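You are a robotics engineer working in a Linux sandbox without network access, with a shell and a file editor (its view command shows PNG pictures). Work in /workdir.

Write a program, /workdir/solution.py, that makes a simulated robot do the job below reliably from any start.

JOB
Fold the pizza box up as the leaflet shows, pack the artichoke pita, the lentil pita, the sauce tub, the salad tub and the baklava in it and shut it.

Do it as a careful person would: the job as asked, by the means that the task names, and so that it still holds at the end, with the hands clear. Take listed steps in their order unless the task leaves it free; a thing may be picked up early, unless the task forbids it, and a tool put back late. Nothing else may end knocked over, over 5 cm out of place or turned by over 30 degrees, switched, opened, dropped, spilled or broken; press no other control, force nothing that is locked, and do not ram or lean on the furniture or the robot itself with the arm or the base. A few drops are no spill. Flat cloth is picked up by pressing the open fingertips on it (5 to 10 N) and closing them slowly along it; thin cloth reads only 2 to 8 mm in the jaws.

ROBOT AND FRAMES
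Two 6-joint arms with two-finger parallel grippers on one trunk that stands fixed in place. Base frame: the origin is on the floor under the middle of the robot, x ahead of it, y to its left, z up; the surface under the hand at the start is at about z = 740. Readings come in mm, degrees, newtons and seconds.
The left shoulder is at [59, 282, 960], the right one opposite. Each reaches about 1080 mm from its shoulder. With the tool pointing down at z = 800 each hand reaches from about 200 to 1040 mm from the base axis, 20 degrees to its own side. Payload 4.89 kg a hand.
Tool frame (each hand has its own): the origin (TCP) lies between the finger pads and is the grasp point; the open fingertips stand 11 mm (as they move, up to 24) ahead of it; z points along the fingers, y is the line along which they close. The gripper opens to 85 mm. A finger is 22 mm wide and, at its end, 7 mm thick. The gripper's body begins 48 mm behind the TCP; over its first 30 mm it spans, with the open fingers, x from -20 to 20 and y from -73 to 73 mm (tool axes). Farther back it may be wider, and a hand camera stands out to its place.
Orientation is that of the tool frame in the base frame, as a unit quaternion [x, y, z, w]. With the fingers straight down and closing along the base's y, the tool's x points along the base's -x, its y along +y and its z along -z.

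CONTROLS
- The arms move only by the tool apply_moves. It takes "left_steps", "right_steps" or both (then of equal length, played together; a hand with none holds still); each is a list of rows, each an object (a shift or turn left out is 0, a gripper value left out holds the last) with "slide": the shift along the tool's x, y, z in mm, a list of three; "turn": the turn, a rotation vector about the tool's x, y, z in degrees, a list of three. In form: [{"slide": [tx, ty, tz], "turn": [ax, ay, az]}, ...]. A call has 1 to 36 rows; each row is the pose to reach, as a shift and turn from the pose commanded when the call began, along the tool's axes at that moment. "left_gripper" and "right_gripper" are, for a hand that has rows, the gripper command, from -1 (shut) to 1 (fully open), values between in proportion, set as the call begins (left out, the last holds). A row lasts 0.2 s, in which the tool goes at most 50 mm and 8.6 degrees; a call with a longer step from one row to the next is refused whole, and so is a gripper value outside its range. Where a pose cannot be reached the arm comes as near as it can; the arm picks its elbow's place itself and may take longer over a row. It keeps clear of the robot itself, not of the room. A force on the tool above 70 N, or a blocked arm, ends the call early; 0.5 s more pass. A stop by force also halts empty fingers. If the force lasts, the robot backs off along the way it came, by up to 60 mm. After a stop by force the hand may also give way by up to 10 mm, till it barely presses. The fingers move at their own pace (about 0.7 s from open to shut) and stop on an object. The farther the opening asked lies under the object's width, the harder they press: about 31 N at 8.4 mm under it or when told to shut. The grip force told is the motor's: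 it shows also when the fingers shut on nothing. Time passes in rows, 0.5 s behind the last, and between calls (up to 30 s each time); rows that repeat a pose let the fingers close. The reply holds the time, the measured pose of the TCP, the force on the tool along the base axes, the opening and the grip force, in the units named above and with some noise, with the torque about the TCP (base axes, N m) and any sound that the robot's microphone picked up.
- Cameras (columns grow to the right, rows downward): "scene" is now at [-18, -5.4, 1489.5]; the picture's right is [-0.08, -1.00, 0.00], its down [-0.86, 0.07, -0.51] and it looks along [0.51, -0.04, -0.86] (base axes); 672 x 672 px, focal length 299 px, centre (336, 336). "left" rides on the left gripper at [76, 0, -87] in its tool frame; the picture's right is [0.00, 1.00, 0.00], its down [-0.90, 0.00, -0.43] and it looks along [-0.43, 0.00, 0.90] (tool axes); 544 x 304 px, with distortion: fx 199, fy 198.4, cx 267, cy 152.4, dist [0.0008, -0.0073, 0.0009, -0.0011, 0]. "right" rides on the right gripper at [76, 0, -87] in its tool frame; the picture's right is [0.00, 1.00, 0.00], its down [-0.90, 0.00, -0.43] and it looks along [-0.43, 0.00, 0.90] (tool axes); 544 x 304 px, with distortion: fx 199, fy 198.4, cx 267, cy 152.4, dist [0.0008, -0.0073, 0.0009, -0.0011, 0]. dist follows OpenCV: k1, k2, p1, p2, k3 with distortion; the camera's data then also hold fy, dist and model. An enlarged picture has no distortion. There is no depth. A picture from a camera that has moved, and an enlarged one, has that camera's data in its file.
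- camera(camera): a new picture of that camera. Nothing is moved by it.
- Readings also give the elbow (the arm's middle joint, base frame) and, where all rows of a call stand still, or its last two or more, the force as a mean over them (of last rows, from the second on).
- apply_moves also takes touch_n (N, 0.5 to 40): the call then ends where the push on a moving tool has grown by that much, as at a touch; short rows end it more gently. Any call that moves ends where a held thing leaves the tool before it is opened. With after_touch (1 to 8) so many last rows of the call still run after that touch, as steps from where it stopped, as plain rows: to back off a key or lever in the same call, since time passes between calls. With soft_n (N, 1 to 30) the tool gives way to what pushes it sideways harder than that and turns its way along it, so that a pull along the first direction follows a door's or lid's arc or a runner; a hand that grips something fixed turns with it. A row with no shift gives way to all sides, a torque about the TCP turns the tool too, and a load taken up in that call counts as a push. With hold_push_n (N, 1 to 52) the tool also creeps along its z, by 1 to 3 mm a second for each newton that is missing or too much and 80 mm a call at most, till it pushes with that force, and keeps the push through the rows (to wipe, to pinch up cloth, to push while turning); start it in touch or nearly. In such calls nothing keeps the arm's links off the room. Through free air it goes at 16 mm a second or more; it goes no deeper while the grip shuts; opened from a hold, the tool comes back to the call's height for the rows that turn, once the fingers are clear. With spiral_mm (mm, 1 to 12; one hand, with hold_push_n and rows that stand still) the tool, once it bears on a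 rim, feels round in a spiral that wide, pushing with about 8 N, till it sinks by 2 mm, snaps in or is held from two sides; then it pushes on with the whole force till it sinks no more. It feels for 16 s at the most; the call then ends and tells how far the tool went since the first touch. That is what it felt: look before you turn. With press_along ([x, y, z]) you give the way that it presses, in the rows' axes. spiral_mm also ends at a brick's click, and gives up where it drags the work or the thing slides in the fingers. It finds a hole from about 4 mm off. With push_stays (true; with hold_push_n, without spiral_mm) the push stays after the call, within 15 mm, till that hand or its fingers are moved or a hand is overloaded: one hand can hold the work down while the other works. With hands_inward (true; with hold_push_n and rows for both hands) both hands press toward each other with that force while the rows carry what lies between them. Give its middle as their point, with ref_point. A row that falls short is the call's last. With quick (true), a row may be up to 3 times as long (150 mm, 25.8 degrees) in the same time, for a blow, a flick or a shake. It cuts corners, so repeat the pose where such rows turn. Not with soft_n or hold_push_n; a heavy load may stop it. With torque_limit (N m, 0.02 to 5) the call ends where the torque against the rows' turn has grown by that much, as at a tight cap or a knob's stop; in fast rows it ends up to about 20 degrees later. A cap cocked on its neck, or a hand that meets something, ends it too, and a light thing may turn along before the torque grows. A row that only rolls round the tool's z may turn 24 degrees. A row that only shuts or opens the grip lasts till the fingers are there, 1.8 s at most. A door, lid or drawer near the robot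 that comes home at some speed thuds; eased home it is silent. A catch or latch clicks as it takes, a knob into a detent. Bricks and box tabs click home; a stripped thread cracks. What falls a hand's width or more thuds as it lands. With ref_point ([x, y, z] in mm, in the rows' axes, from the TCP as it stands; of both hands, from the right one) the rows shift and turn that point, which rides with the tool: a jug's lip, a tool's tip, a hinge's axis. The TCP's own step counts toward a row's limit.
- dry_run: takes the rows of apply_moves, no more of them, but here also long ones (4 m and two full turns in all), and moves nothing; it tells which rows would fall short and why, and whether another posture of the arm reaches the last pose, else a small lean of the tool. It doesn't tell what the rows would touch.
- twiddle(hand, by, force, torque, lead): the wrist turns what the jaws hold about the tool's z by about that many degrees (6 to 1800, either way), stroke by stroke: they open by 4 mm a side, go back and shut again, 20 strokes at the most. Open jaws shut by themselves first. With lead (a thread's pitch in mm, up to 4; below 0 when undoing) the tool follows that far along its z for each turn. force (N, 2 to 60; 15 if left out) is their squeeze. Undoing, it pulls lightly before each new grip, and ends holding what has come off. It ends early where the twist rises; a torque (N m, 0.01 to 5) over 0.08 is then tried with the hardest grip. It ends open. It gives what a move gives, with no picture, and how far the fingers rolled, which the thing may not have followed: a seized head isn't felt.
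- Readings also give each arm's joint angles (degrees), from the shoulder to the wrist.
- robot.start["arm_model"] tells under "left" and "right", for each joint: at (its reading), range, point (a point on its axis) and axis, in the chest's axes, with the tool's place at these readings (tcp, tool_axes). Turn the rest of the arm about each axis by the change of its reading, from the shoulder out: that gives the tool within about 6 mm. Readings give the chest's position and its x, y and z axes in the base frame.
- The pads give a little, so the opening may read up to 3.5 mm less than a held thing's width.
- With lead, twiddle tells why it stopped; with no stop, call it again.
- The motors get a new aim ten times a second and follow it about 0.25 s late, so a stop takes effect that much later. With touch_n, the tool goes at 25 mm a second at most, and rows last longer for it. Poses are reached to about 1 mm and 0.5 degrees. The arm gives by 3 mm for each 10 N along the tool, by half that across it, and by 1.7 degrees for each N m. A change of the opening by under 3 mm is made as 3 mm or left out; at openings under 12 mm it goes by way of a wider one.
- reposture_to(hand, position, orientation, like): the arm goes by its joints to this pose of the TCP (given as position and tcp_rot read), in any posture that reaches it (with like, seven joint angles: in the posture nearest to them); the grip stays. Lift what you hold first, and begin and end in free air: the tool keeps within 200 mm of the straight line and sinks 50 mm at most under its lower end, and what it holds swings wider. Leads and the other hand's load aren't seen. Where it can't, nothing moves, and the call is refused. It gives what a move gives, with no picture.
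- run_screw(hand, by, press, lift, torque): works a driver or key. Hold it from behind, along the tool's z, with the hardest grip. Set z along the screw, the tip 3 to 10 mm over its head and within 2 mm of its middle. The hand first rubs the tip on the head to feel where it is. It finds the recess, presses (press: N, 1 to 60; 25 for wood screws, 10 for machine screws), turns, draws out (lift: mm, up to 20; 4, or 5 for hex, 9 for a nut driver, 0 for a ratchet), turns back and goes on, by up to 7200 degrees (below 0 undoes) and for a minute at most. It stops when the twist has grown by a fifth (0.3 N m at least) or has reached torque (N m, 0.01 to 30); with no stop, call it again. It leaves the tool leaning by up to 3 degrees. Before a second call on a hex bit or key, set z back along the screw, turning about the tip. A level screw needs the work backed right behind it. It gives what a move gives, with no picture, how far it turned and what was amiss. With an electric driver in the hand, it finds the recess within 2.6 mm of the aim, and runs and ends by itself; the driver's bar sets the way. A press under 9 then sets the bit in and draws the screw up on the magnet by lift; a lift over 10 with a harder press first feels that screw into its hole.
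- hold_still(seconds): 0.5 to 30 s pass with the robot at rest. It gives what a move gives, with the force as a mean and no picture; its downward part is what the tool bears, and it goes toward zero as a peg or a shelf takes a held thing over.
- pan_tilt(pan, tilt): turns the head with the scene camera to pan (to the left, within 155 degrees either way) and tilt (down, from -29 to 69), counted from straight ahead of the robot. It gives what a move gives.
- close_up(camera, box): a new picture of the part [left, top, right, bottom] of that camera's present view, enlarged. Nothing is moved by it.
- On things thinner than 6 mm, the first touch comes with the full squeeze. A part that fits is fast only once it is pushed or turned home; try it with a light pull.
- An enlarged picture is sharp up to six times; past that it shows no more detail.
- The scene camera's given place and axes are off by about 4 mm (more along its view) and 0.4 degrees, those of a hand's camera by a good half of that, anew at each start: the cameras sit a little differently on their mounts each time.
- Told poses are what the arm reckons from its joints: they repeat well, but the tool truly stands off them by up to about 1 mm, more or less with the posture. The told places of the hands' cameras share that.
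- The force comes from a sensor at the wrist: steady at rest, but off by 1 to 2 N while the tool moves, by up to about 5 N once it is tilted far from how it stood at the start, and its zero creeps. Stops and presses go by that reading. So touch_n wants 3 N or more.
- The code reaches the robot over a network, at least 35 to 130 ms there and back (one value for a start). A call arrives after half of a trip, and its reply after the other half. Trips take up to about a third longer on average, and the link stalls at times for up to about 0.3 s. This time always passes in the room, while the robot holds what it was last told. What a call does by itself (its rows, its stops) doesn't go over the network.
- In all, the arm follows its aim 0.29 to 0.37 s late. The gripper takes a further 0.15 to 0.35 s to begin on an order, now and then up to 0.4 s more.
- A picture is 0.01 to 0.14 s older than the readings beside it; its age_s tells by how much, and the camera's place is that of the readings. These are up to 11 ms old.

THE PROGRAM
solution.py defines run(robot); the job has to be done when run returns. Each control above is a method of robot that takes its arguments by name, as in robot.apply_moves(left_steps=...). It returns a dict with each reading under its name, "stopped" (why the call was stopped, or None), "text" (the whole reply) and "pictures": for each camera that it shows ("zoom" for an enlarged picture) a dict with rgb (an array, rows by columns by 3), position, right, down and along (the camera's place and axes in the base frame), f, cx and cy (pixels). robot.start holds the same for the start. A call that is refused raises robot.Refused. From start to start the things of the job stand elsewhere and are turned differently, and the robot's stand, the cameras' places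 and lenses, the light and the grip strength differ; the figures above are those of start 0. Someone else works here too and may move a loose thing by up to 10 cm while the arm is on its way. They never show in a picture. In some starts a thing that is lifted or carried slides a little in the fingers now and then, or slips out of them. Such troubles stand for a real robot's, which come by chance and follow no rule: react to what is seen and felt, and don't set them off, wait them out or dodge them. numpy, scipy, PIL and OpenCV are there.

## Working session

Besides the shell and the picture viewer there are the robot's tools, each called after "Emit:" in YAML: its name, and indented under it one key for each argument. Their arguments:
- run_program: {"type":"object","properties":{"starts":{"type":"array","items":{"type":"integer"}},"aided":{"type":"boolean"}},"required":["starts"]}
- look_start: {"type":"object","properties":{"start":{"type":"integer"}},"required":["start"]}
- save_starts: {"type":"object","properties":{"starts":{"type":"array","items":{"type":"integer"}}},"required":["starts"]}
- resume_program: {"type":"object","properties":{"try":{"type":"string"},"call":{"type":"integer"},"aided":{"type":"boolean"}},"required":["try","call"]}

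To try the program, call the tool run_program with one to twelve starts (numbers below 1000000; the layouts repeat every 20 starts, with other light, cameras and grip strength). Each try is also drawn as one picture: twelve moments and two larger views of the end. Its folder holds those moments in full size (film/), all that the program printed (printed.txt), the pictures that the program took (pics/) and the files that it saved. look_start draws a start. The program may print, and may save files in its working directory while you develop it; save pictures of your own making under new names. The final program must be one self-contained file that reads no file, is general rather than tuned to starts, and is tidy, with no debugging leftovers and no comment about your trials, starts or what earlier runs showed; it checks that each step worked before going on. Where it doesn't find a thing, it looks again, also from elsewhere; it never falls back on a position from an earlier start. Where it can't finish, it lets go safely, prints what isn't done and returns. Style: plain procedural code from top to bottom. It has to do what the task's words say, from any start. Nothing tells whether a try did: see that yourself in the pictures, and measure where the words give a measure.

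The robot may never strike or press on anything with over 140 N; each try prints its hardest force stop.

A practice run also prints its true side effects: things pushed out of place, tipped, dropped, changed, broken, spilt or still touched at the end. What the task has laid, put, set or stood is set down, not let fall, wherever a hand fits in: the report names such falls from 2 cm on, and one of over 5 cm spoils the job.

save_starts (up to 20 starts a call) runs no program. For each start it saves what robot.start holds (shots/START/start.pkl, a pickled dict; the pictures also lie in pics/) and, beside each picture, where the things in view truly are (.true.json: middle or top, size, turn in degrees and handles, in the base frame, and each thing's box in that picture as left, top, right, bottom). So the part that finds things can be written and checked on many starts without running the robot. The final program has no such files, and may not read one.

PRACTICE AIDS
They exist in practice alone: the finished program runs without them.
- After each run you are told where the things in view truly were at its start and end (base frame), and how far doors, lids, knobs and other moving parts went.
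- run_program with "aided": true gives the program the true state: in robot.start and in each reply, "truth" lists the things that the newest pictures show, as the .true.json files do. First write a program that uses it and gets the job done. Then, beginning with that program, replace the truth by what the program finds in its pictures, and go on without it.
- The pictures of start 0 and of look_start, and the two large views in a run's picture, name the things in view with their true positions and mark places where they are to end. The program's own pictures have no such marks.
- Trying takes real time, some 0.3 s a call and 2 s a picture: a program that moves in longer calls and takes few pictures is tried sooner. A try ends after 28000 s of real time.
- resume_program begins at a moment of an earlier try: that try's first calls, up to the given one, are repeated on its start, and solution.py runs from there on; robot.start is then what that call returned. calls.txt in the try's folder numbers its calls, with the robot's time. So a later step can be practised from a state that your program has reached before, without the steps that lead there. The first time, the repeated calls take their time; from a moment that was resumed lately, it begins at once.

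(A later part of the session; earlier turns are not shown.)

Emit:
run_program:
  starts: [301,305,308,310,311,313]

```text
start 301: the program ran to its end; ended at 721 s after 339 calls; force stops 0; side effects: none; picture: runs/046_start301/film.png
truly, at the start (base frame, mm): pizza box middle [417.0, 197.0, 741.0], turned 0.0 degrees; artichoke pita middle [369.0, -51.0, 753.0], turned 12.0 degrees; pizza box inside top [417.0, 199.0, 743.0], turned 0.0 degrees; lentil pita middle [520.0, -71.0, 753.0], turned 17.0 degrees; sauce tub middle [285.0, -171.0, 754.0], turned 54.0 degrees; salad tub middle [524.0, -193.0, 754.0], turned 119.0 degrees; baklava middle [439.0, -168.0, 752.0], turned 91.0 degrees; box leaflet middle [739.0, 124.0, 873.0], turned -92.0 degrees; pizza box right side middle [545.0, 198.0, 741.0], turned to 0.0 degrees (shut 90.0, open 0.0); pizza box right front ear middle [546.0, 66.0, 741.0], turned to -0.0 degrees (shut 90.0, open 0.0); medium divider middle [380.0, -365.0, 782.0], turned 0.0 degrees; slotted comb middle [564.0, -465.0, 764.0], turned -90.0 degrees; pizza box front wall middle [418.0, 64.0, 741.0], turned to -0.0 degrees (shut 90.0, open 0.0); pizza box right back ear middle [544.0, 331.0, 741.0], turned to 0.0 degrees (shut 90.0, open 0.0); slotted comb middle [516.0, -465.0, 764.0], turned -90.0 degrees; tall divider middle [380.0, -405.0, 790.0], turned 0.0 degrees
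truly, at the end (base frame, mm): pizza box middle [465.0, 145.0, 741.0], turned -1.0 degrees; pizza box wall top middle [463.0, 42.0, 795.0], turned to 81.6 degrees (shut 90.0, open 0.0); pizza box lid flap middle [463.0, 50.0, 771.0], turned to 87.6 degrees (shut 90.0, open 0.0); pizza box inner wall middle [463.0, 46.0, 769.0], turned to 97.6 degrees (shut 90.0, open 0.0); pizza box front wall middle [462.0, 39.0, 768.0], turned to 89.5 degrees (shut 90.0, open 0.0); pizza box back wall middle [467.0, 253.0, 768.0], turned to 88.1 degrees (shut 90.0, open 0.0); pizza box lid middle [465.0, 152.0, 794.0], turned to 92.3 degrees (shut 90.0, open 0.0); pizza box left lid wing middle [369.0, 151.0, 773.0], turned to 93.3 degrees (shut 90.0, open 0.0); pizza box left side middle [363.0, 148.0, 768.0], turned to 89.3 degrees (shut 90.0, open 0.0); pizza box right side middle [567.0, 143.0, 768.0], turned to 89.3 degrees (shut 90.0, open 0.0); box leaflet middle [739.0, 124.0, 873.0], turned -92.0 degrees; medium divider middle [380.0, -365.0, 782.0], turned 0.0 degrees
truly, parts that move: pizza box right side turns from 90 (shut) to 0 (open) degrees: 0 at the start, 0 to 160.4 on the way, 89.3 at the end; pizza box right front ear turns from 90 (shut) to 0 (open) degrees: -0 at the start, -75.7 to 172 on the way, 89.6 at the end; pizza box front wall turns from 90 (shut) to 0 (open) degrees: -0 at the start, -0 to 90 on the way, 89.5 at the end; pizza box right back ear turns from 90 (shut) to 0 (open) degrees: 0 at the start, -75.7 to 172 on the way, 89.8 at the end; pizza box wall top turns from 90 (shut) to 0 (open) degrees: -0 at the start, -0 to 131.9 on the way, 81.6 at the end; pizza box inner wall turns from 90 (shut) to 0 (open) degrees: 0 at the start, -0.2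 to 108.9 on the way, 97.6 at the end; pizza box lid turns from 90 (shut) to 0 (open) degrees: 0 at the start, -0.2 to 92.3 on the way, 92.3 at the end; pizza box right lid wing turns from 90 (shut) to 0 (open) degrees: 0 at the start, 0 to 172 on the way, 91.3 at the end
The check after folding the wings and the flap of the lid failed.
The check after folding the wings and the flap of the lid failed.
The box is folded, packed and shut.

start 305: the program ran to its end; ended at 559 s after 275 calls; force stops 0; side effects: none; picture: runs/046_start305/film.png
truly, at the start (base frame, mm): pizza box middle [441.0, 239.0, 741.0], turned -7.0 degrees; artichoke pita middle [382.0, -73.0, 753.0], turned -141.0 degrees; pizza box inside top [441.0, 241.0, 743.0], turned -7.0 degrees; lentil pita middle [514.0, -59.0, 753.0], turned 159.0 degrees; sauce tub middle [430.0, -182.0, 754.0], turned -127.0 degrees; salad tub middle [624.0, -176.0, 754.0], turned 18.0 degrees; baklava middle [331.0, -216.0, 752.0], turned -88.0 degrees; pizza box right side middle [568.0, 224.0, 741.0], turned to 0.0 degrees (shut 90.0, open 0.0); box leaflet middle [746.0, 169.0, 873.0], turned -91.0 degrees; pizza box right front ear middle [553.0, 93.0, 741.0], turned to -0.0 degrees (shut 90.0, open 0.0); pizza box front wall middle [425.0, 107.0, 741.0], turned to -0.0 degrees (shut 90.0, open 0.0); pizza box wall top middle [422.0, 77.0, 741.0], turned to -0.0 degrees (shut 90.0, open 0.0); pizza box right back ear middle [584.0, 356.0, 741.0], turned to 0.0 degrees (shut 90.0, open 0.0); pizza box inner wall middle [419.0, 48.0, 741.0], turned to 0.0 degrees (shut 90.0, open 0.0); pizza box back wall middle [457.0, 372.0, 741.0], turned to -0.0 degrees (shut 90.0, open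 0.0); pizza box left side middle [314.0, 254.0, 741.0], turned to 0.0 degrees (shut 90.0, open 0.0)
truly, at the end (base frame, mm): pizza box middle [465.0, 126.0, 741.0], turned -1.0 degrees; pizza box wall top middle [463.0, 22.0, 795.0], turned to 81.6 degrees (shut 90.0, open 0.0); pizza box lid flap middle [463.0, 30.0, 772.0], turned to 87.7 degrees (shut 90.0, open 0.0); pizza box inner wall middle [463.0, 26.0, 769.0], turned to 97.6 degrees (shut 90.0, open 0.0); pizza box front wall middle [463.0, 19.0, 768.0], turned to 89.5 degrees (shut 90.0, open 0.0); pizza box back wall middle [467.0, 233.0, 768.0], turned to 87.9 degrees (shut 90.0, open 0.0); pizza box lid middle [465.0, 133.0, 794.0], turned to 92.1 degrees (shut 90.0, open 0.0); pizza box left lid wing middle [369.0, 131.0, 773.0], turned to 93.4 degrees (shut 90.0, open 0.0); pizza box left side middle [363.0, 128.0, 768.0], turned to 89.3 degrees (shut 90.0, open 0.0); pizza box right side middle [566.0, 124.0, 768.0], turned to 90.0 degrees (shut 90.0, open 0.0); box leaflet middle [746.0, 169.0, 873.0], turned -91.0 degrees; medium divider middle [380.0, -365.0, 782.0], turned 0.0 degrees; tall divider middle [380.0, -405.0, 790.0], turned 0.0 degrees
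truly, parts that move: pizza box right side turns from 90 (shut) to 0 (open) degrees: 0 at the start, 0 to 160.4 on the way, 90 at the end; pizza box right front ear turns from 90 (shut) to 0 (open) degrees: -0 at the start, -75.7 to 172 on the way, 89.6 at the end; pizza box front wall turns from 90 (shut) to 0 (open) degrees: -0 at the start, -0 to 91.2 on the way, 89.5 at the end; pizza box wall top turns from 90 (shut) to 0 (open) degrees: -0 at the start, -0 to 132.2 on the way, 81.6 at the end; pizza box right back ear turns from 90 (shut) to 0 (open) degrees: 0 at the start, -75.6 to 172 on the way, 90.6 at the end; pizza box inner wall turns from 90 (shut) to 0 (open) degrees: 0 at the start, -0.4 to 108.7 on the way, 97.6 at the end; pizza box back wall turns from 90 (shut) to 0 (open) degrees: -0 at the start, -0.5 to 90.5 on the way, 87.9 at the end; pizza box left side turns from 90 (shut) to 0 (open) degrees: 0 at the start, 0 to 160.3 on the way, 89.3 at the end
The box is folded, packed and shut.

start 308: the program ran to its end; ended at 649 s after 314 calls; force stops 3, the hardest at 70 N; side effects: none; picture: runs/046_start308/film.png
truly, at the start (base frame, mm): pizza box middle [394.0, 210.0, 741.0], turned 3.0 degrees; artichoke pita middle [409.0, -108.0, 753.0], turned 100.0 degrees; pizza box inside top [394.0, 212.0, 743.0], turned 3.0 degrees; lentil pita middle [303.0, -68.0, 753.0], turned -8.0 degrees; sauce tub middle [334.0, -228.0, 754.0], turned 8.0 degrees; salad tub middle [646.0, -122.0, 754.0], turned 141.0 degrees; baklava middle [550.0, -115.0, 752.0], turned 29.0 degrees; box leaflet middle [739.0, 223.0, 873.0], turned -87.0 degrees; slotted comb middle [564.0, -465.0, 764.0], turned -90.0 degrees; slotted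 comb middle [516.0, -465.0, 764.0], turned -90.0 degrees; medium divider middle [380.0, -365.0, 782.0], turned 0.0 degrees; comb holder middle [540.0, -465.0, 749.0], turned -90.0 degrees; tall divider middle [380.0, -405.0, 790.0], turned 0.0 degrees; short divider middle [380.0, -445.0, 774.0], turned 0.0 degrees; short divider middle [380.0, -485.0, 774.0], turned 0.0 degrees; divider holder middle [380.0, -465.0, 753.0], turned -90.0 degrees
truly, at the end (base frame, mm): pizza box middle [458.0, 113.0, 741.0], turned -2.0 degrees; pizza box wall top middle [454.0, 10.0, 795.0], turned to 83.0 degrees (shut 90.0, open 0.0); pizza box lid flap middle [454.0, 18.0, 772.0], turned to 87.3 degrees (shut 90.0, open 0.0); pizza box inner wall middle [454.0, 13.0, 769.0], turned to 96.2 degrees (shut 90.0, open 0.0); pizza box front wall middle [454.0, 6.0, 768.0], turned to 89.5 degrees (shut 90.0, open 0.0); pizza box back wall middle [462.0, 221.0, 768.0], turned to 87.7 degrees (shut 90.0, open 0.0); pizza box lid middle [458.0, 120.0, 794.0], turned to 92.5 degrees (shut 90.0, open 0.0); pizza box left lid wing middle [362.0, 120.0, 773.0], turned to 93.9 degrees (shut 90.0, open 0.0); pizza box left side middle [356.0, 117.0, 768.0], turned to 89.3 degrees (shut 90.0, open 0.0); pizza box right side middle [559.0, 109.0, 768.0], turned to 90.2 degrees (shut 90.0, open 0.0); box leaflet middle [739.0, 223.0, 873.0], turned -87.0 degrees; medium divider middle [380.0, -365.0, 782.0], turned 0.0 degrees; tall divider middle [380.0, -405.0, 790.0], turned 0.0 degrees
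truly, parts that move: pizza box wall top turns from 90 (shut) to 0 (open) degrees: -0 at the start, -0 to 126.3 on the way, 83 at the end; pizza box front wall turns from 90 (shut) to 0 (open) degrees: -0 at the start, -0 to 90.6 on the way, 89.5 at the end; pizza box inner wall turns from 90 (shut) to 0 (open) degrees: 0 at the start, -0.3 to 104.2 on the way, 96.2 at the end; pizza box lid turns from 90 (shut) to 0 (open) degrees: 0 at the start, -0.2 to 92.5 on the way, 92.5 at the end; pizza box right lid wing turns from 90 (shut) to 0 (open) degrees: 0 at the start, 0 to 172 on the way, 92.5 at the end; pizza box lid flap turns from 90 (shut) to 0 (open) degrees: 0 at the start, 0 to 116.2 on the way, 87.3 at the end; pizza box left front ear turns from 90 (shut) to 0 (open) degrees: -0 at the start, -76 to 172 on the way, 89.6 at the end; pizza box right front ear turns from 90 (shut) to 0 (open) degrees: -0 at the start, -77.3 to 172 on the way, 89.6 at the end
Trouble in rolling the inner wall into its slots: the inner wall jams
Trouble in raising the back wall: stopped in row 3 (left hand): the force on the tool passed its limit at 70 N (the readings are from after the stop); the commanded pose is now the measured one
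Trouble in raising the back wall: stopped in row 3 (left hand): the force on the tool passed its limit at 70 N (the readings are from after the stop); the commanded pose is now the measured one
Trouble in raising the back wall: stopped in row 3 (left hand): the force on the tool passed its limit at 70 N (the readings are from after the stop); the commanded pose is now the measured one
The box is folded, packed and shut.

start 310: the program ran to its end; ended at 561 s after 274 calls; force stops 0; side effects: none; picture: runs/046_start310/film.png
truly, at the start (base frame, mm): pizza box middle [477.0, 270.0, 741.0], turned 4.0 degrees; artichoke pita middle [366.0, -8.0, 753.0], turned 161.0 degrees; pizza box inside top [477.0, 272.0, 743.0], turned 4.0 degrees; lentil pita middle [478.0, -19.0, 753.0], turned -105.0 degrees; sauce tub middle [349.0, -133.0, 754.0], turned -149.0 degrees; salad tub middle [462.0, -153.0, 754.0], turned 95.0 degrees; baklava middle [603.0, -117.0, 752.0], turned 162.0 degrees; box leaflet middle [749.0, 238.0, 873.0], turned -90.0 degrees; pizza box right back ear middle [597.0, 411.0, 741.0], turned to 0.0 degrees (shut 90.0, open 0.0); pizza box back wall middle [469.0, 403.0, 741.0], turned to -0.0 degrees (shut 90.0, open 0.0); pizza box right side middle [605.0, 278.0, 741.0], turned to 0.0 degrees (shut 90.0, open 0.0); slotted comb middle [564.0, -415.0, 764.0], turned -90.0 degrees; slotted comb middle [516.0, -415.0, 764.0], turned -90.0 degrees; pizza box right lid wing middle [579.0, 542.0, 741.0], turned to 0.0 degrees (shut 90.0, open 0.0); comb holder middle [540.0, -415.0, 749.0], turned -90.0 degrees; pizza box lid middle [461.0, 531.0, 741.0], turned to 0.0 degrees (shut 90.0, open 0.0)
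truly, at the end (base frame, mm): pizza box middle [464.0, 184.0, 741.0], turned -1.0 degrees; pizza box wall top middle [462.0, 80.0, 795.0], turned to 81.2 degrees (shut 90.0, open 0.0); pizza box lid flap middle [462.0, 88.0, 772.0], turned to 87.8 degrees (shut 90.0, open 0.0); pizza box inner wall middle [462.0, 84.0, 769.0], turned to 97.9 degrees (shut 90.0, open 0.0); pizza box front wall middle [461.0, 77.0, 768.0], turned to 89.5 degrees (shut 90.0, open 0.0); pizza box back wall middle [466.0, 291.0, 768.0], turned to 88.1 degrees (shut 90.0, open 0.0); pizza box lid middle [464.0, 191.0, 794.0], turned to 92.1 degrees (shut 90.0, open 0.0); pizza box left lid wing middle [368.0, 189.0, 773.0], turned to 93.6 degrees (shut 90.0, open 0.0); pizza box left side middle [362.0, 186.0, 768.0], turned to 89.3 degrees (shut 90.0, open 0.0); pizza box right side middle [565.0, 182.0, 768.0], turned to 91.2 degrees (shut 90.0, open 0.0); box leaflet middle [749.0, 238.0, 873.0], turned -90.0 degrees; medium divider middle [380.0, -315.0, 782.0], turned 0.0 degrees
truly, parts that move: pizza box right back ear turns from 90 (shut) to 0 (open) degrees: 0 at the start, -76 to 172 on the way, 93.8 at the end; pizza box back wall turns from 90 (shut) to 0 (open) degrees: -0 at the start, -0.5 to 90.6 on the way, 88.1 at the end; pizza box right side turns from 90 (shut) to 0 (open) degrees: 0 at the start, 0 to 160.5 on the way, 91.2 at the end; pizza box right lid wing turns from 90 (shut) to 0 (open) degrees: 0 at the start, 0 to 172 on the way, 93.9 at the end; pizza box lid turns from 90 (shut) to 0 (open) degrees: 0 at the start, -0.2 to 92.1 on the way, 92.1 at the end; pizza box wall top turns from 90 (shut) to 0 (open) degrees: -0 at the start, -0 to 130.7 on the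 way, 81.2 at the end; pizza box front wall turns from 90 (shut) to 0 (open) degrees: -0 at the start, -0 to 91.1 on the way, 89.5 at the end; pizza box inner wall turns from 90 (shut) to 0 (open) degrees: 0 at the start, -0.5 to 109.2 on the way, 97.9 at the end
The box is folded, packed and shut.

start 311: the program ran to its end; ended at 623 s after 295 calls; force stops 0; side effects: none; picture: runs/046_start311/film.png
truly, at the start (base frame, mm): pizza box middle [471.0, 209.0, 741.0], turned -15.0 degrees; artichoke pita middle [342.0, -61.0, 753.0], turned 140.0 degrees; pizza box inside top [472.0, 211.0, 743.0], turned -15.0 degrees; lentil pita middle [669.0, -159.0, 753.0], turned 82.0 degrees; sauce tub middle [537.0, -211.0, 754.0], turned -108.0 degrees; salad tub middle [455.0, -199.0, 754.0], turned 79.0 degrees; baklava middle [514.0, -77.0, 752.0], turned 48.0 degrees; box leaflet middle [787.0, 193.0, 873.0], turned -90.0 degrees; pizza box right back ear middle [629.0, 304.0, 741.0], turned to 0.0 degrees (shut 90.0, open 0.0); pizza box right side middle [595.0, 176.0, 741.0], turned to 0.0 degrees (shut 90.0, open 0.0); pizza box right lid wing middle [655.0, 434.0, 741.0], turned to 0.0 degrees (shut 90.0, open 0.0); pizza box back wall middle [506.0, 338.0, 741.0], turned to -0.0 degrees (shut 90.0, open 0.0); slotted comb middle [614.0, -465.0, 764.0], turned -90.0 degrees; pizza box lid middle [540.0, 461.0, 741.0], turned to 0.0 degrees (shut 90.0, open 0.0); slotted comb middle [566.0, -465.0, 764.0], turned -90.0 degrees; comb holder middle [590.0, -465.0, 749.0], turned -90.0 degrees
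truly, at the end (base frame, mm): pizza box wall top middle [487.0, -2.0, 795.0], turned to 80.9 degrees (shut 90.0, open 0.0); pizza box inner wall middle [487.0, 2.0, 770.0], turned to 98.2 degrees (shut 90.0, open 0.0); pizza box lid flap middle [487.0, 6.0, 770.0], turned to 88.6 degrees (shut 90.0, open 0.0); pizza box front wall middle [487.0, -5.0, 768.0], turned to 89.5 degrees (shut 90.0, open 0.0); pizza box back wall middle [489.0, 209.0, 768.0], turned to 89.2 degrees (shut 90.0, open 0.0); pizza box lid middle [488.0, 108.0, 793.0], turned to 91.5 degrees (shut 90.0, open 0.0); pizza box left lid wing middle [392.0, 105.0, 772.0], turned to 93.6 degrees (shut 90.0, open 0.0); pizza box left side middle [386.0, 103.0, 768.0], turned to 89.3 degrees (shut 90.0, open 0.0); pizza box right side middle [589.0, 101.0, 768.0], turned to 89.9 degrees (shut 90.0, open 0.0); box leaflet middle [787.0, 193.0, 873.0], turned -90.0 degrees; medium divider middle [430.0, -365.0, 782.0], turned 0.0 degrees; tall divider middle [430.0, -405.0, 790.0], turned 0.0 degrees
truly, parts that move: pizza box right back ear turns from 90 (shut) to 0 (open) degrees: 0 at the start, -76.3 to 172 on the way, 93.7 at the end; pizza box right side turns from 90 (shut) to 0 (open) degrees: 0 at the start, 0 to 160.6 on the way, 89.9 at the end; pizza box right lid wing turns from 90 (shut) to 0 (open) degrees: 0 at the start, 0 to 172 on the way, 93.5 at the end; pizza box back wall turns from 90 (shut) to 0 (open) degrees: -0 at the start, -0.5 to 90.5 on the way, 89.2 at the end; pizza box lid turns from 90 (shut) to 0 (open) degrees: 0 at the start, -0.2 to 91.5 on the way, 91.5 at the end; pizza box front wall turns from 90 (shut) to 0 (open) degrees: -0 at the start, -0 to 90.2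 on the way, 89.5 at the end; pizza box wall top turns from 90 (shut) to 0 (open) degrees: -0 at the start, -0 to 122.1 on the way, 80.9 at the end; pizza box inner wall turns from 90 (shut) to 0 (open) degrees: 0 at the start, -0.7 to 109 on the way, 98.2 at the end
Trouble in rolling the inner wall into its slots: the inner wall jams
The box is folded, packed and shut.

start 313: the program ran to its end; ended at 270 s after 120 calls; force stops 0; side effects: none; picture: runs/046_start313/film.png
truly, at the start (base frame, mm): pizza box middle [457.0, 77.0, 741.0], turned -6.0 degrees; artichoke pita middle [458.0, -223.0, 753.0], turned 18.0 degrees; pizza box inside top [457.0, 79.0, 743.0], turned -6.0 degrees; lentil pita middle [670.0, -278.0, 753.0], turned -161.0 degrees; sauce tub middle [651.0, -170.0, 754.0], turned -88.0 degrees; salad tub middle [440.0, -313.0, 754.0], turned 88.0 degrees; baklava middle [326.0, -261.0, 752.0], turned -149.0 degrees; tall divider middle [430.0, -505.0, 790.0], turned 0.0 degrees; medium divider middle [430.0, -465.0, 782.0], turned 0.0 degrees; slotted comb middle [566.0, -565.0, 764.0], turned -90.0 degrees; short divider middle [430.0, -545.0, 774.0], turned 0.0 degrees; slotted comb middle [614.0, -565.0, 764.0], turned -90.0 degrees; comb holder middle [590.0, -565.0, 749.0], turned -90.0 degrees; short divider middle [430.0, -585.0, 774.0], turned 0.0 degrees; divider holder middle [430.0, -565.0, 753.0], turned -90.0 degrees; tall divider middle [430.0, -625.0, 790.0], turned 0.0 degrees
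truly, at the end (base frame, mm): pizza box middle [472.0, 68.0, 741.0], turned -2.0 degrees; artichoke pita middle [458.0, -223.0, 753.0], turned 18.0 degrees; pizza box inside top [472.0, 69.0, 743.0], turned -2.0 degrees; lentil pita middle [670.0, -278.0, 753.0], turned -161.0 degrees; sauce tub middle [651.0, -170.0, 754.0], turned -88.0 degrees; salad tub middle [440.0, -313.0, 754.0], turned 88.0 degrees; baklava middle [326.0, -261.0, 752.0], turned -149.0 degrees; pizza box front wall middle [467.0, -65.0, 742.0], turned to 0.0 degrees (shut 90.0, open 0.0); pizza box wall top middle [466.0, -95.0, 742.0], turned to -0.0 degrees (shut 90.0, open 0.0); pizza box lid middle [482.0, 329.0, 741.0], turned to 0.0 degrees (shut 90.0, open 0.0); pizza box back wall middle [477.0, 201.0, 741.0], turned to -0.0 degrees (shut 90.0, open 0.0); pizza box left front ear middle [340.0, -60.0, 742.0], turned to 0.0 degrees (shut 90.0, open 0.0); pizza box inner wall middle [465.0, -125.0, 742.0], turned to -0.0 degrees (shut 90.0, open 0.0); pizza box right lid wing middle [600.0, 328.0, 742.0], turned to 0.1 degrees (shut 90.0, open 0.0); pizza box left lid wing middle [364.0, 337.0, 742.0], turned to 0.1 degrees (shut 90.0, open 0.0); pizza box right back ear middle [605.0, 196.0, 742.0], turned to 0.0 degrees (shut 90.0, open 0.0)
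truly, parts that move: pizza box wall top turns from 90 (shut) to 0 (open) degrees: -0 at the start, -0 to -0 on the way, -0 at the end; pizza box front wall turns from 90 (shut) to 0 (open) degrees: -0 at the start, -0 to -0 on the way, 0 at the end; pizza box inner wall turns from 90 (shut) to 0 (open) degrees: 0 at the start, 0 to 0 on the way, -0 at the end; pizza box lid turns from 90 (shut) to 0 (open) degrees: 0 at the start, 0 to 0 on the way, 0 at the end; pizza box right lid wing turns from 90 (shut) to 0 (open) degrees: 0 at the start, 0 to 0.1 on the way, 0.1 at the end; pizza box lid flap turns from 90 (shut) to 0 (open) degrees: 0 at the start, 0 to 0.1 on the way, 0.1 at the end; pizza box right front ear turns from 90 (shut) to 0 (open) degrees: -0 at the start, -0 to -0 on the way, 0 at the end; pizza box left front ear turns from 90 (shut) to 0 (open) degrees: -0 at the start, -0 to -0 on the way, 0 at the end
The check after laying the blank square failed.
The check after laying the blank square failed.
The check after laying the blank square failed.
The check after laying the blank square failed.
Not done: laying the blank square; folding up the far side; folding up the near side; folding in the far front ear; folding in the near front ear; raising the front wall; rolling the inner wall into its slots; moving the box up to the food; folding in the far back ear; folding in the near back ear; raising the back wall; folding the wings and the flap of the lid; packing the artichoke pita; packing the lentil pita; packing the sauce tub; packing the salad tub; packing the baklava; checking that all is packed; shutting the lid
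```

```bash
cd /workdir && ls && wc -l src/*.py
```

```text
__pycache__
arr.py
b.sh
chk.py
cs.py
cs2.py
dev.py
ds.py
edges.json
edges.py
fin.py
fv.py
keep
kin.py
lay.py
lg.sh
mk.sh
mock.py
opt.py
opt2.py
pics
places.json
runs
shots
sm.py
solution.py
src
start0
sub.py
t1.py
t_fit.py
t_food.py
t_sur.py
vt.py
  158 src/base.py
  109 src/dbg.py
    4 src/e1.py
    4 src/e_full.py
  119 src/find.py
  398 src/fold.py
    8 src/head.py
  118 src/look.py
   63 src/main.py
   41 src/model.py
  196 src/pack.py
  128 src/see.py
 1346 total
```

```bash
cd /workdir && cat src/base.py src/model.py
```

```text
import re
import numpy as np
import cv2
from scipy.spatial.transform import Rotation as Rot

HANDS = ('left', 'right')
TABLE = 740.0
S = {}


class Trouble(Exception):
    """A move was stopped, or the box is not to be seen or felt where it should be."""


def unit(v):
    v = np.asarray(v, float)
    return v / np.linalg.norm(v)


def rot(axis, deg):
    return Rot.from_rotvec(unit(axis) * np.radians(deg)).as_matrix()


def note(reply):
    S['last'] = {**S.get('last', {}), **reply}
    return reply


def measured(hand):
    r = S['last']
    return np.array(r[hand + '_position'], float), Rot.from_quat(r[hand + '_tcp_rot']).as_matrix()


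def force(hand):
    return np.array(S['last'][hand + '_ft_force'], float)


def opening(hand):
    return S['last'][hand + '_grip_width']


def squeeze(hand):
    return S['last'][hand + '_gripper_force']


def between(a, b, t):
    turn = Rot.from_matrix(a[1].T @ b[1]).as_rotvec()
    return a[0] + (b[0] - a[0]) * t, a[1] @ Rot.from_rotvec(turn * t).as_matrix()


def gap(a, b):
    return np.linalg.norm(b[0] - a[0]), np.degrees(Rot.from_matrix(a[1].T @ b[1]).magnitude())


def play(paths, grips=None, step=45.0, restarts=4, **options):
    """Moves the hands together through their lists of TCP poses, and on after a row that is cut short harmlessly."""
    grips = grips or {}
    count = max(len(p) for p in paths.values())
    paths = {h: [S['aim'][h]] + list(p) + [p[-1]] * (count - len(p)) for h, p in paths.items()}
    rows = {h: [] for h in paths}
    for k in range(count):
        gaps = [gap(p[k], p[k + 1]) for p in paths.values()]
        n = max(1, int(np.ceil(max(max(d / step, a / 8.0) for d, a in gaps) - 1e-6)))
        for h, p in paths.items():
            rows[h] += [between(p[k], p[k + 1], (i + 1) / n) for i in range(n)]
    total = len(next(iter(rows.values())))
    for first in range(0, total, 36):
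        args = dict(options)
        for h in rows:
            p0, r0 = S['aim'][h]
            args[h + '_steps'] = [{'slide': (r0.T @ (p - p0)).tolist(),
                                   'turn': Rot.from_matrix(r0.T @ r).as_rotvec(degrees=True).tolist()}
                                  for p, r in rows[h][first:first + 36]]
            if h in grips:
                args[h + '_gripper'] = float(np.clip(grips[h] / 42.5 - 1, -1, 1))
        reply = note(S['robot'].apply_moves(**args))
        for h in rows:
            S['aim'][h] = rows[h][first:first + 36][-1]
            astray = np.linalg.norm(force(h)) < 3 and gap(S['aim'][h], measured(h))[0] > 2.5
            if reply['stopped'] or 'hold_push_n' in options or astray:
                S['aim'][h] = measured(h)
        stopped, done = reply['stopped'] or '', total
        if stopped and 'left the tool' not in stopped and 'as much as was asked' not in stopped:
            raise Trouble(stopped)
        short = re.search(r'out of reach.*?row (\d+).*?short by (\d+)', reply['text'])
        slipped = re.search(r'row (\d+).*left the tool', reply['text'])
        if short:
            done = first + int(short.group(1))
            if int(short.group(2)) > 25 and (done == total or not restarts):
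                raise Trouble('a pose is out of reach')
        elif slipped:
            done = first + int(slipped.group(1)) - 1
        if done < total and restarts:
            play({h: rows[h][done:] for h in rows}, grips, step, restarts - 1, **options)
        if done < total or stopped:
            return


def begin(robot):
    S.clear()
    S.update(robot=robot, folds={}, foods={}, holder=None, carried=None)
    note(robot.start)
    S['aim'] = {h: measured(h) for h in HANDS}


UP = np.array([0.0, 0.0, 1.0])
DOWN = np.diag([-1.0, 1.0, -1.0])
SIDE = {'left': 1, 'right': -1}
OTHER = {'left': 'right', 'right': 'left'}


def finger_length(width):
    return 24 - 57.15 * (1 - np.sqrt(1 - ((width / 2 - 6.5) / 57.15) ** 2))


def attitude(yaw, lean=(0, 0)):
    """The tool pointing down, turned by yaw, its upper end leaning toward x and y."""
    return Rot.from_rotvec([-lean[1], lean[0], 0], degrees=True).as_matrix() @ rot(UP, yaw) @ DOWN


def heading(hand, p):
    d = p[:2] - [60, 420 * SIDE[hand]]
    return np.degrees(np.arctan2(d[1], d[0]) + SIDE[hand] * np.arcsin(min(1, 137.5 / np.linalg.norm(d))))


def split(hand, pose):
    """Yaw and lean of a pose, the yaw within half a turn of the arm's heading."""
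    p, r = pose
    up = -r[:, 2]
    lean = up[:2] / max(np.linalg.norm(up[:2]), 1e-9) * np.degrees(np.arccos(np.clip(up[2], -1, 1)))
    flat = (attitude(0, lean) @ DOWN).T @ r @ DOWN
    ahead = heading(hand, p + 242 * up)
    return ahead + (np.degrees(np.arctan2(flat[1, 0], flat[0, 0])) - ahead + 180) % 360 - 180, lean


def swing(hand, a, b, parts=4):
    """Poses from a to b that turn the way which the wrist allows."""
    (ya, la), (yb, lb) = split(hand, a), split(hand, b)
    return [(a[0] + (b[0] - a[0]) * t, attitude(ya + (yb - ya) * t, la + (lb - la) * t))
            for t in np.arange(1, parts + 1) / parts]


def shifted(pose, by):
    return pose[0] + by, pose[1]


def raised(pose, height):
    p, r = pose
    return np.array([p[0], p[1], max(p[2], TABLE + height)]), r


def travel(goals, grips=None, height=100):
    """Takes the hands up, over and down to their goals."""
    paths = {}
    for hand, goal in goals.items():
        up = raised(S['aim'][hand], height)
        paths[hand] = [up] + swing(hand, up, raised(goal, height)) + [goal]
    play(paths, grips)


def blank_panels():
    """name: (parent, the way it points from its crease, the crease's distance, outline), all in the flat blank."""
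    def both(*half):
        return list(half) + [(-x, y) for x, y in half[::-1]]

    panels = {'base': (None, (0, 1), 0, both((101.5, -106.5), (101.5, 106.5))),
              'front wall': ('base', (0, -1), 106.5, both((101.5, -106.5), (101.5, -160))),
              'wall top': ('front wall', (0, -1), 160, both((98.5, -160), (98.5, -166))),
              'inner wall': ('wall top', (0, -1), 166, both((98.5, -166), (98.5, -217.5))),
              'back wall': ('base', (0, 1), 106.5, both((101.5, 106.5), (101.5, 160))),
              'lid': ('back wall', (0, 1), 160, both((97, 160), (97, 362))),
              'lid flap': ('lid', (0, 1), 362, both((94, 362), (81, 406)))}
    side = [(101.5, -103.5), (154.5, -103.5), (154.5, 103.5), (101.5, 103.5)]
    wing = [(97, 165), (108, 170), (120.5, 181), (131.5, 196), (142, 214), (142, 339), (97, 357)]
    ear = [(104.5, 103.5), (152.5, 103.5), (152.5, 143.5), (143.5, 163), (104.5, 163)]
    tab = [(41, -217.5), (75, -217.5), (75, -220.5), (41, -220.5)]
    for s, name in FLANKS.items():
        panels[name + ' side'] = 'base', (s, 0), 101.5, [(s * x, y) for x, y in side]
        panels[name + ' wing'] = 'lid', (s, 0), 97, [(s * x, y) for x, y in wing]
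        panels[name + ' tab'] = 'inner wall', (0, -1), 217.5, [(s * x, y) for x, y in tab]
        for e, end in ENDS.items():
            panels[f'{name} {end} ear'] = name + ' side', (0, e), 103.5, [(s * x, e * y) for x, y in ear]
    return panels


FLANKS = {1: 'far', -1: 'near'}
ENDS = {-1: 'front', 1: 'back'}
PANELS = blank_panels()


def box_shape(guess):
    """The corners of each panel, for a guess at the box's place and at the angles of its creases."""
    frames, solids = {None: (np.array([guess['x'], guess['y'], TABLE + 1.5]), rot(UP, guess['yaw']))}, []
    for name, (parent, way, crease, outline) in PANELS.items():
        (p, r), way = frames[parent], np.array([*way, 0.0])
        turn = rot([way[1], -way[0], 0], guess[name]) if name in guess else np.eye(3)
        p, r = frames[name] = p + r @ (way - turn @ way) * crease, r @ turn
        solids.append(p + np.array([(x, y, z) for z in (1.5, -1.5) for x, y in outline]) @ r.T)
    return solids
```

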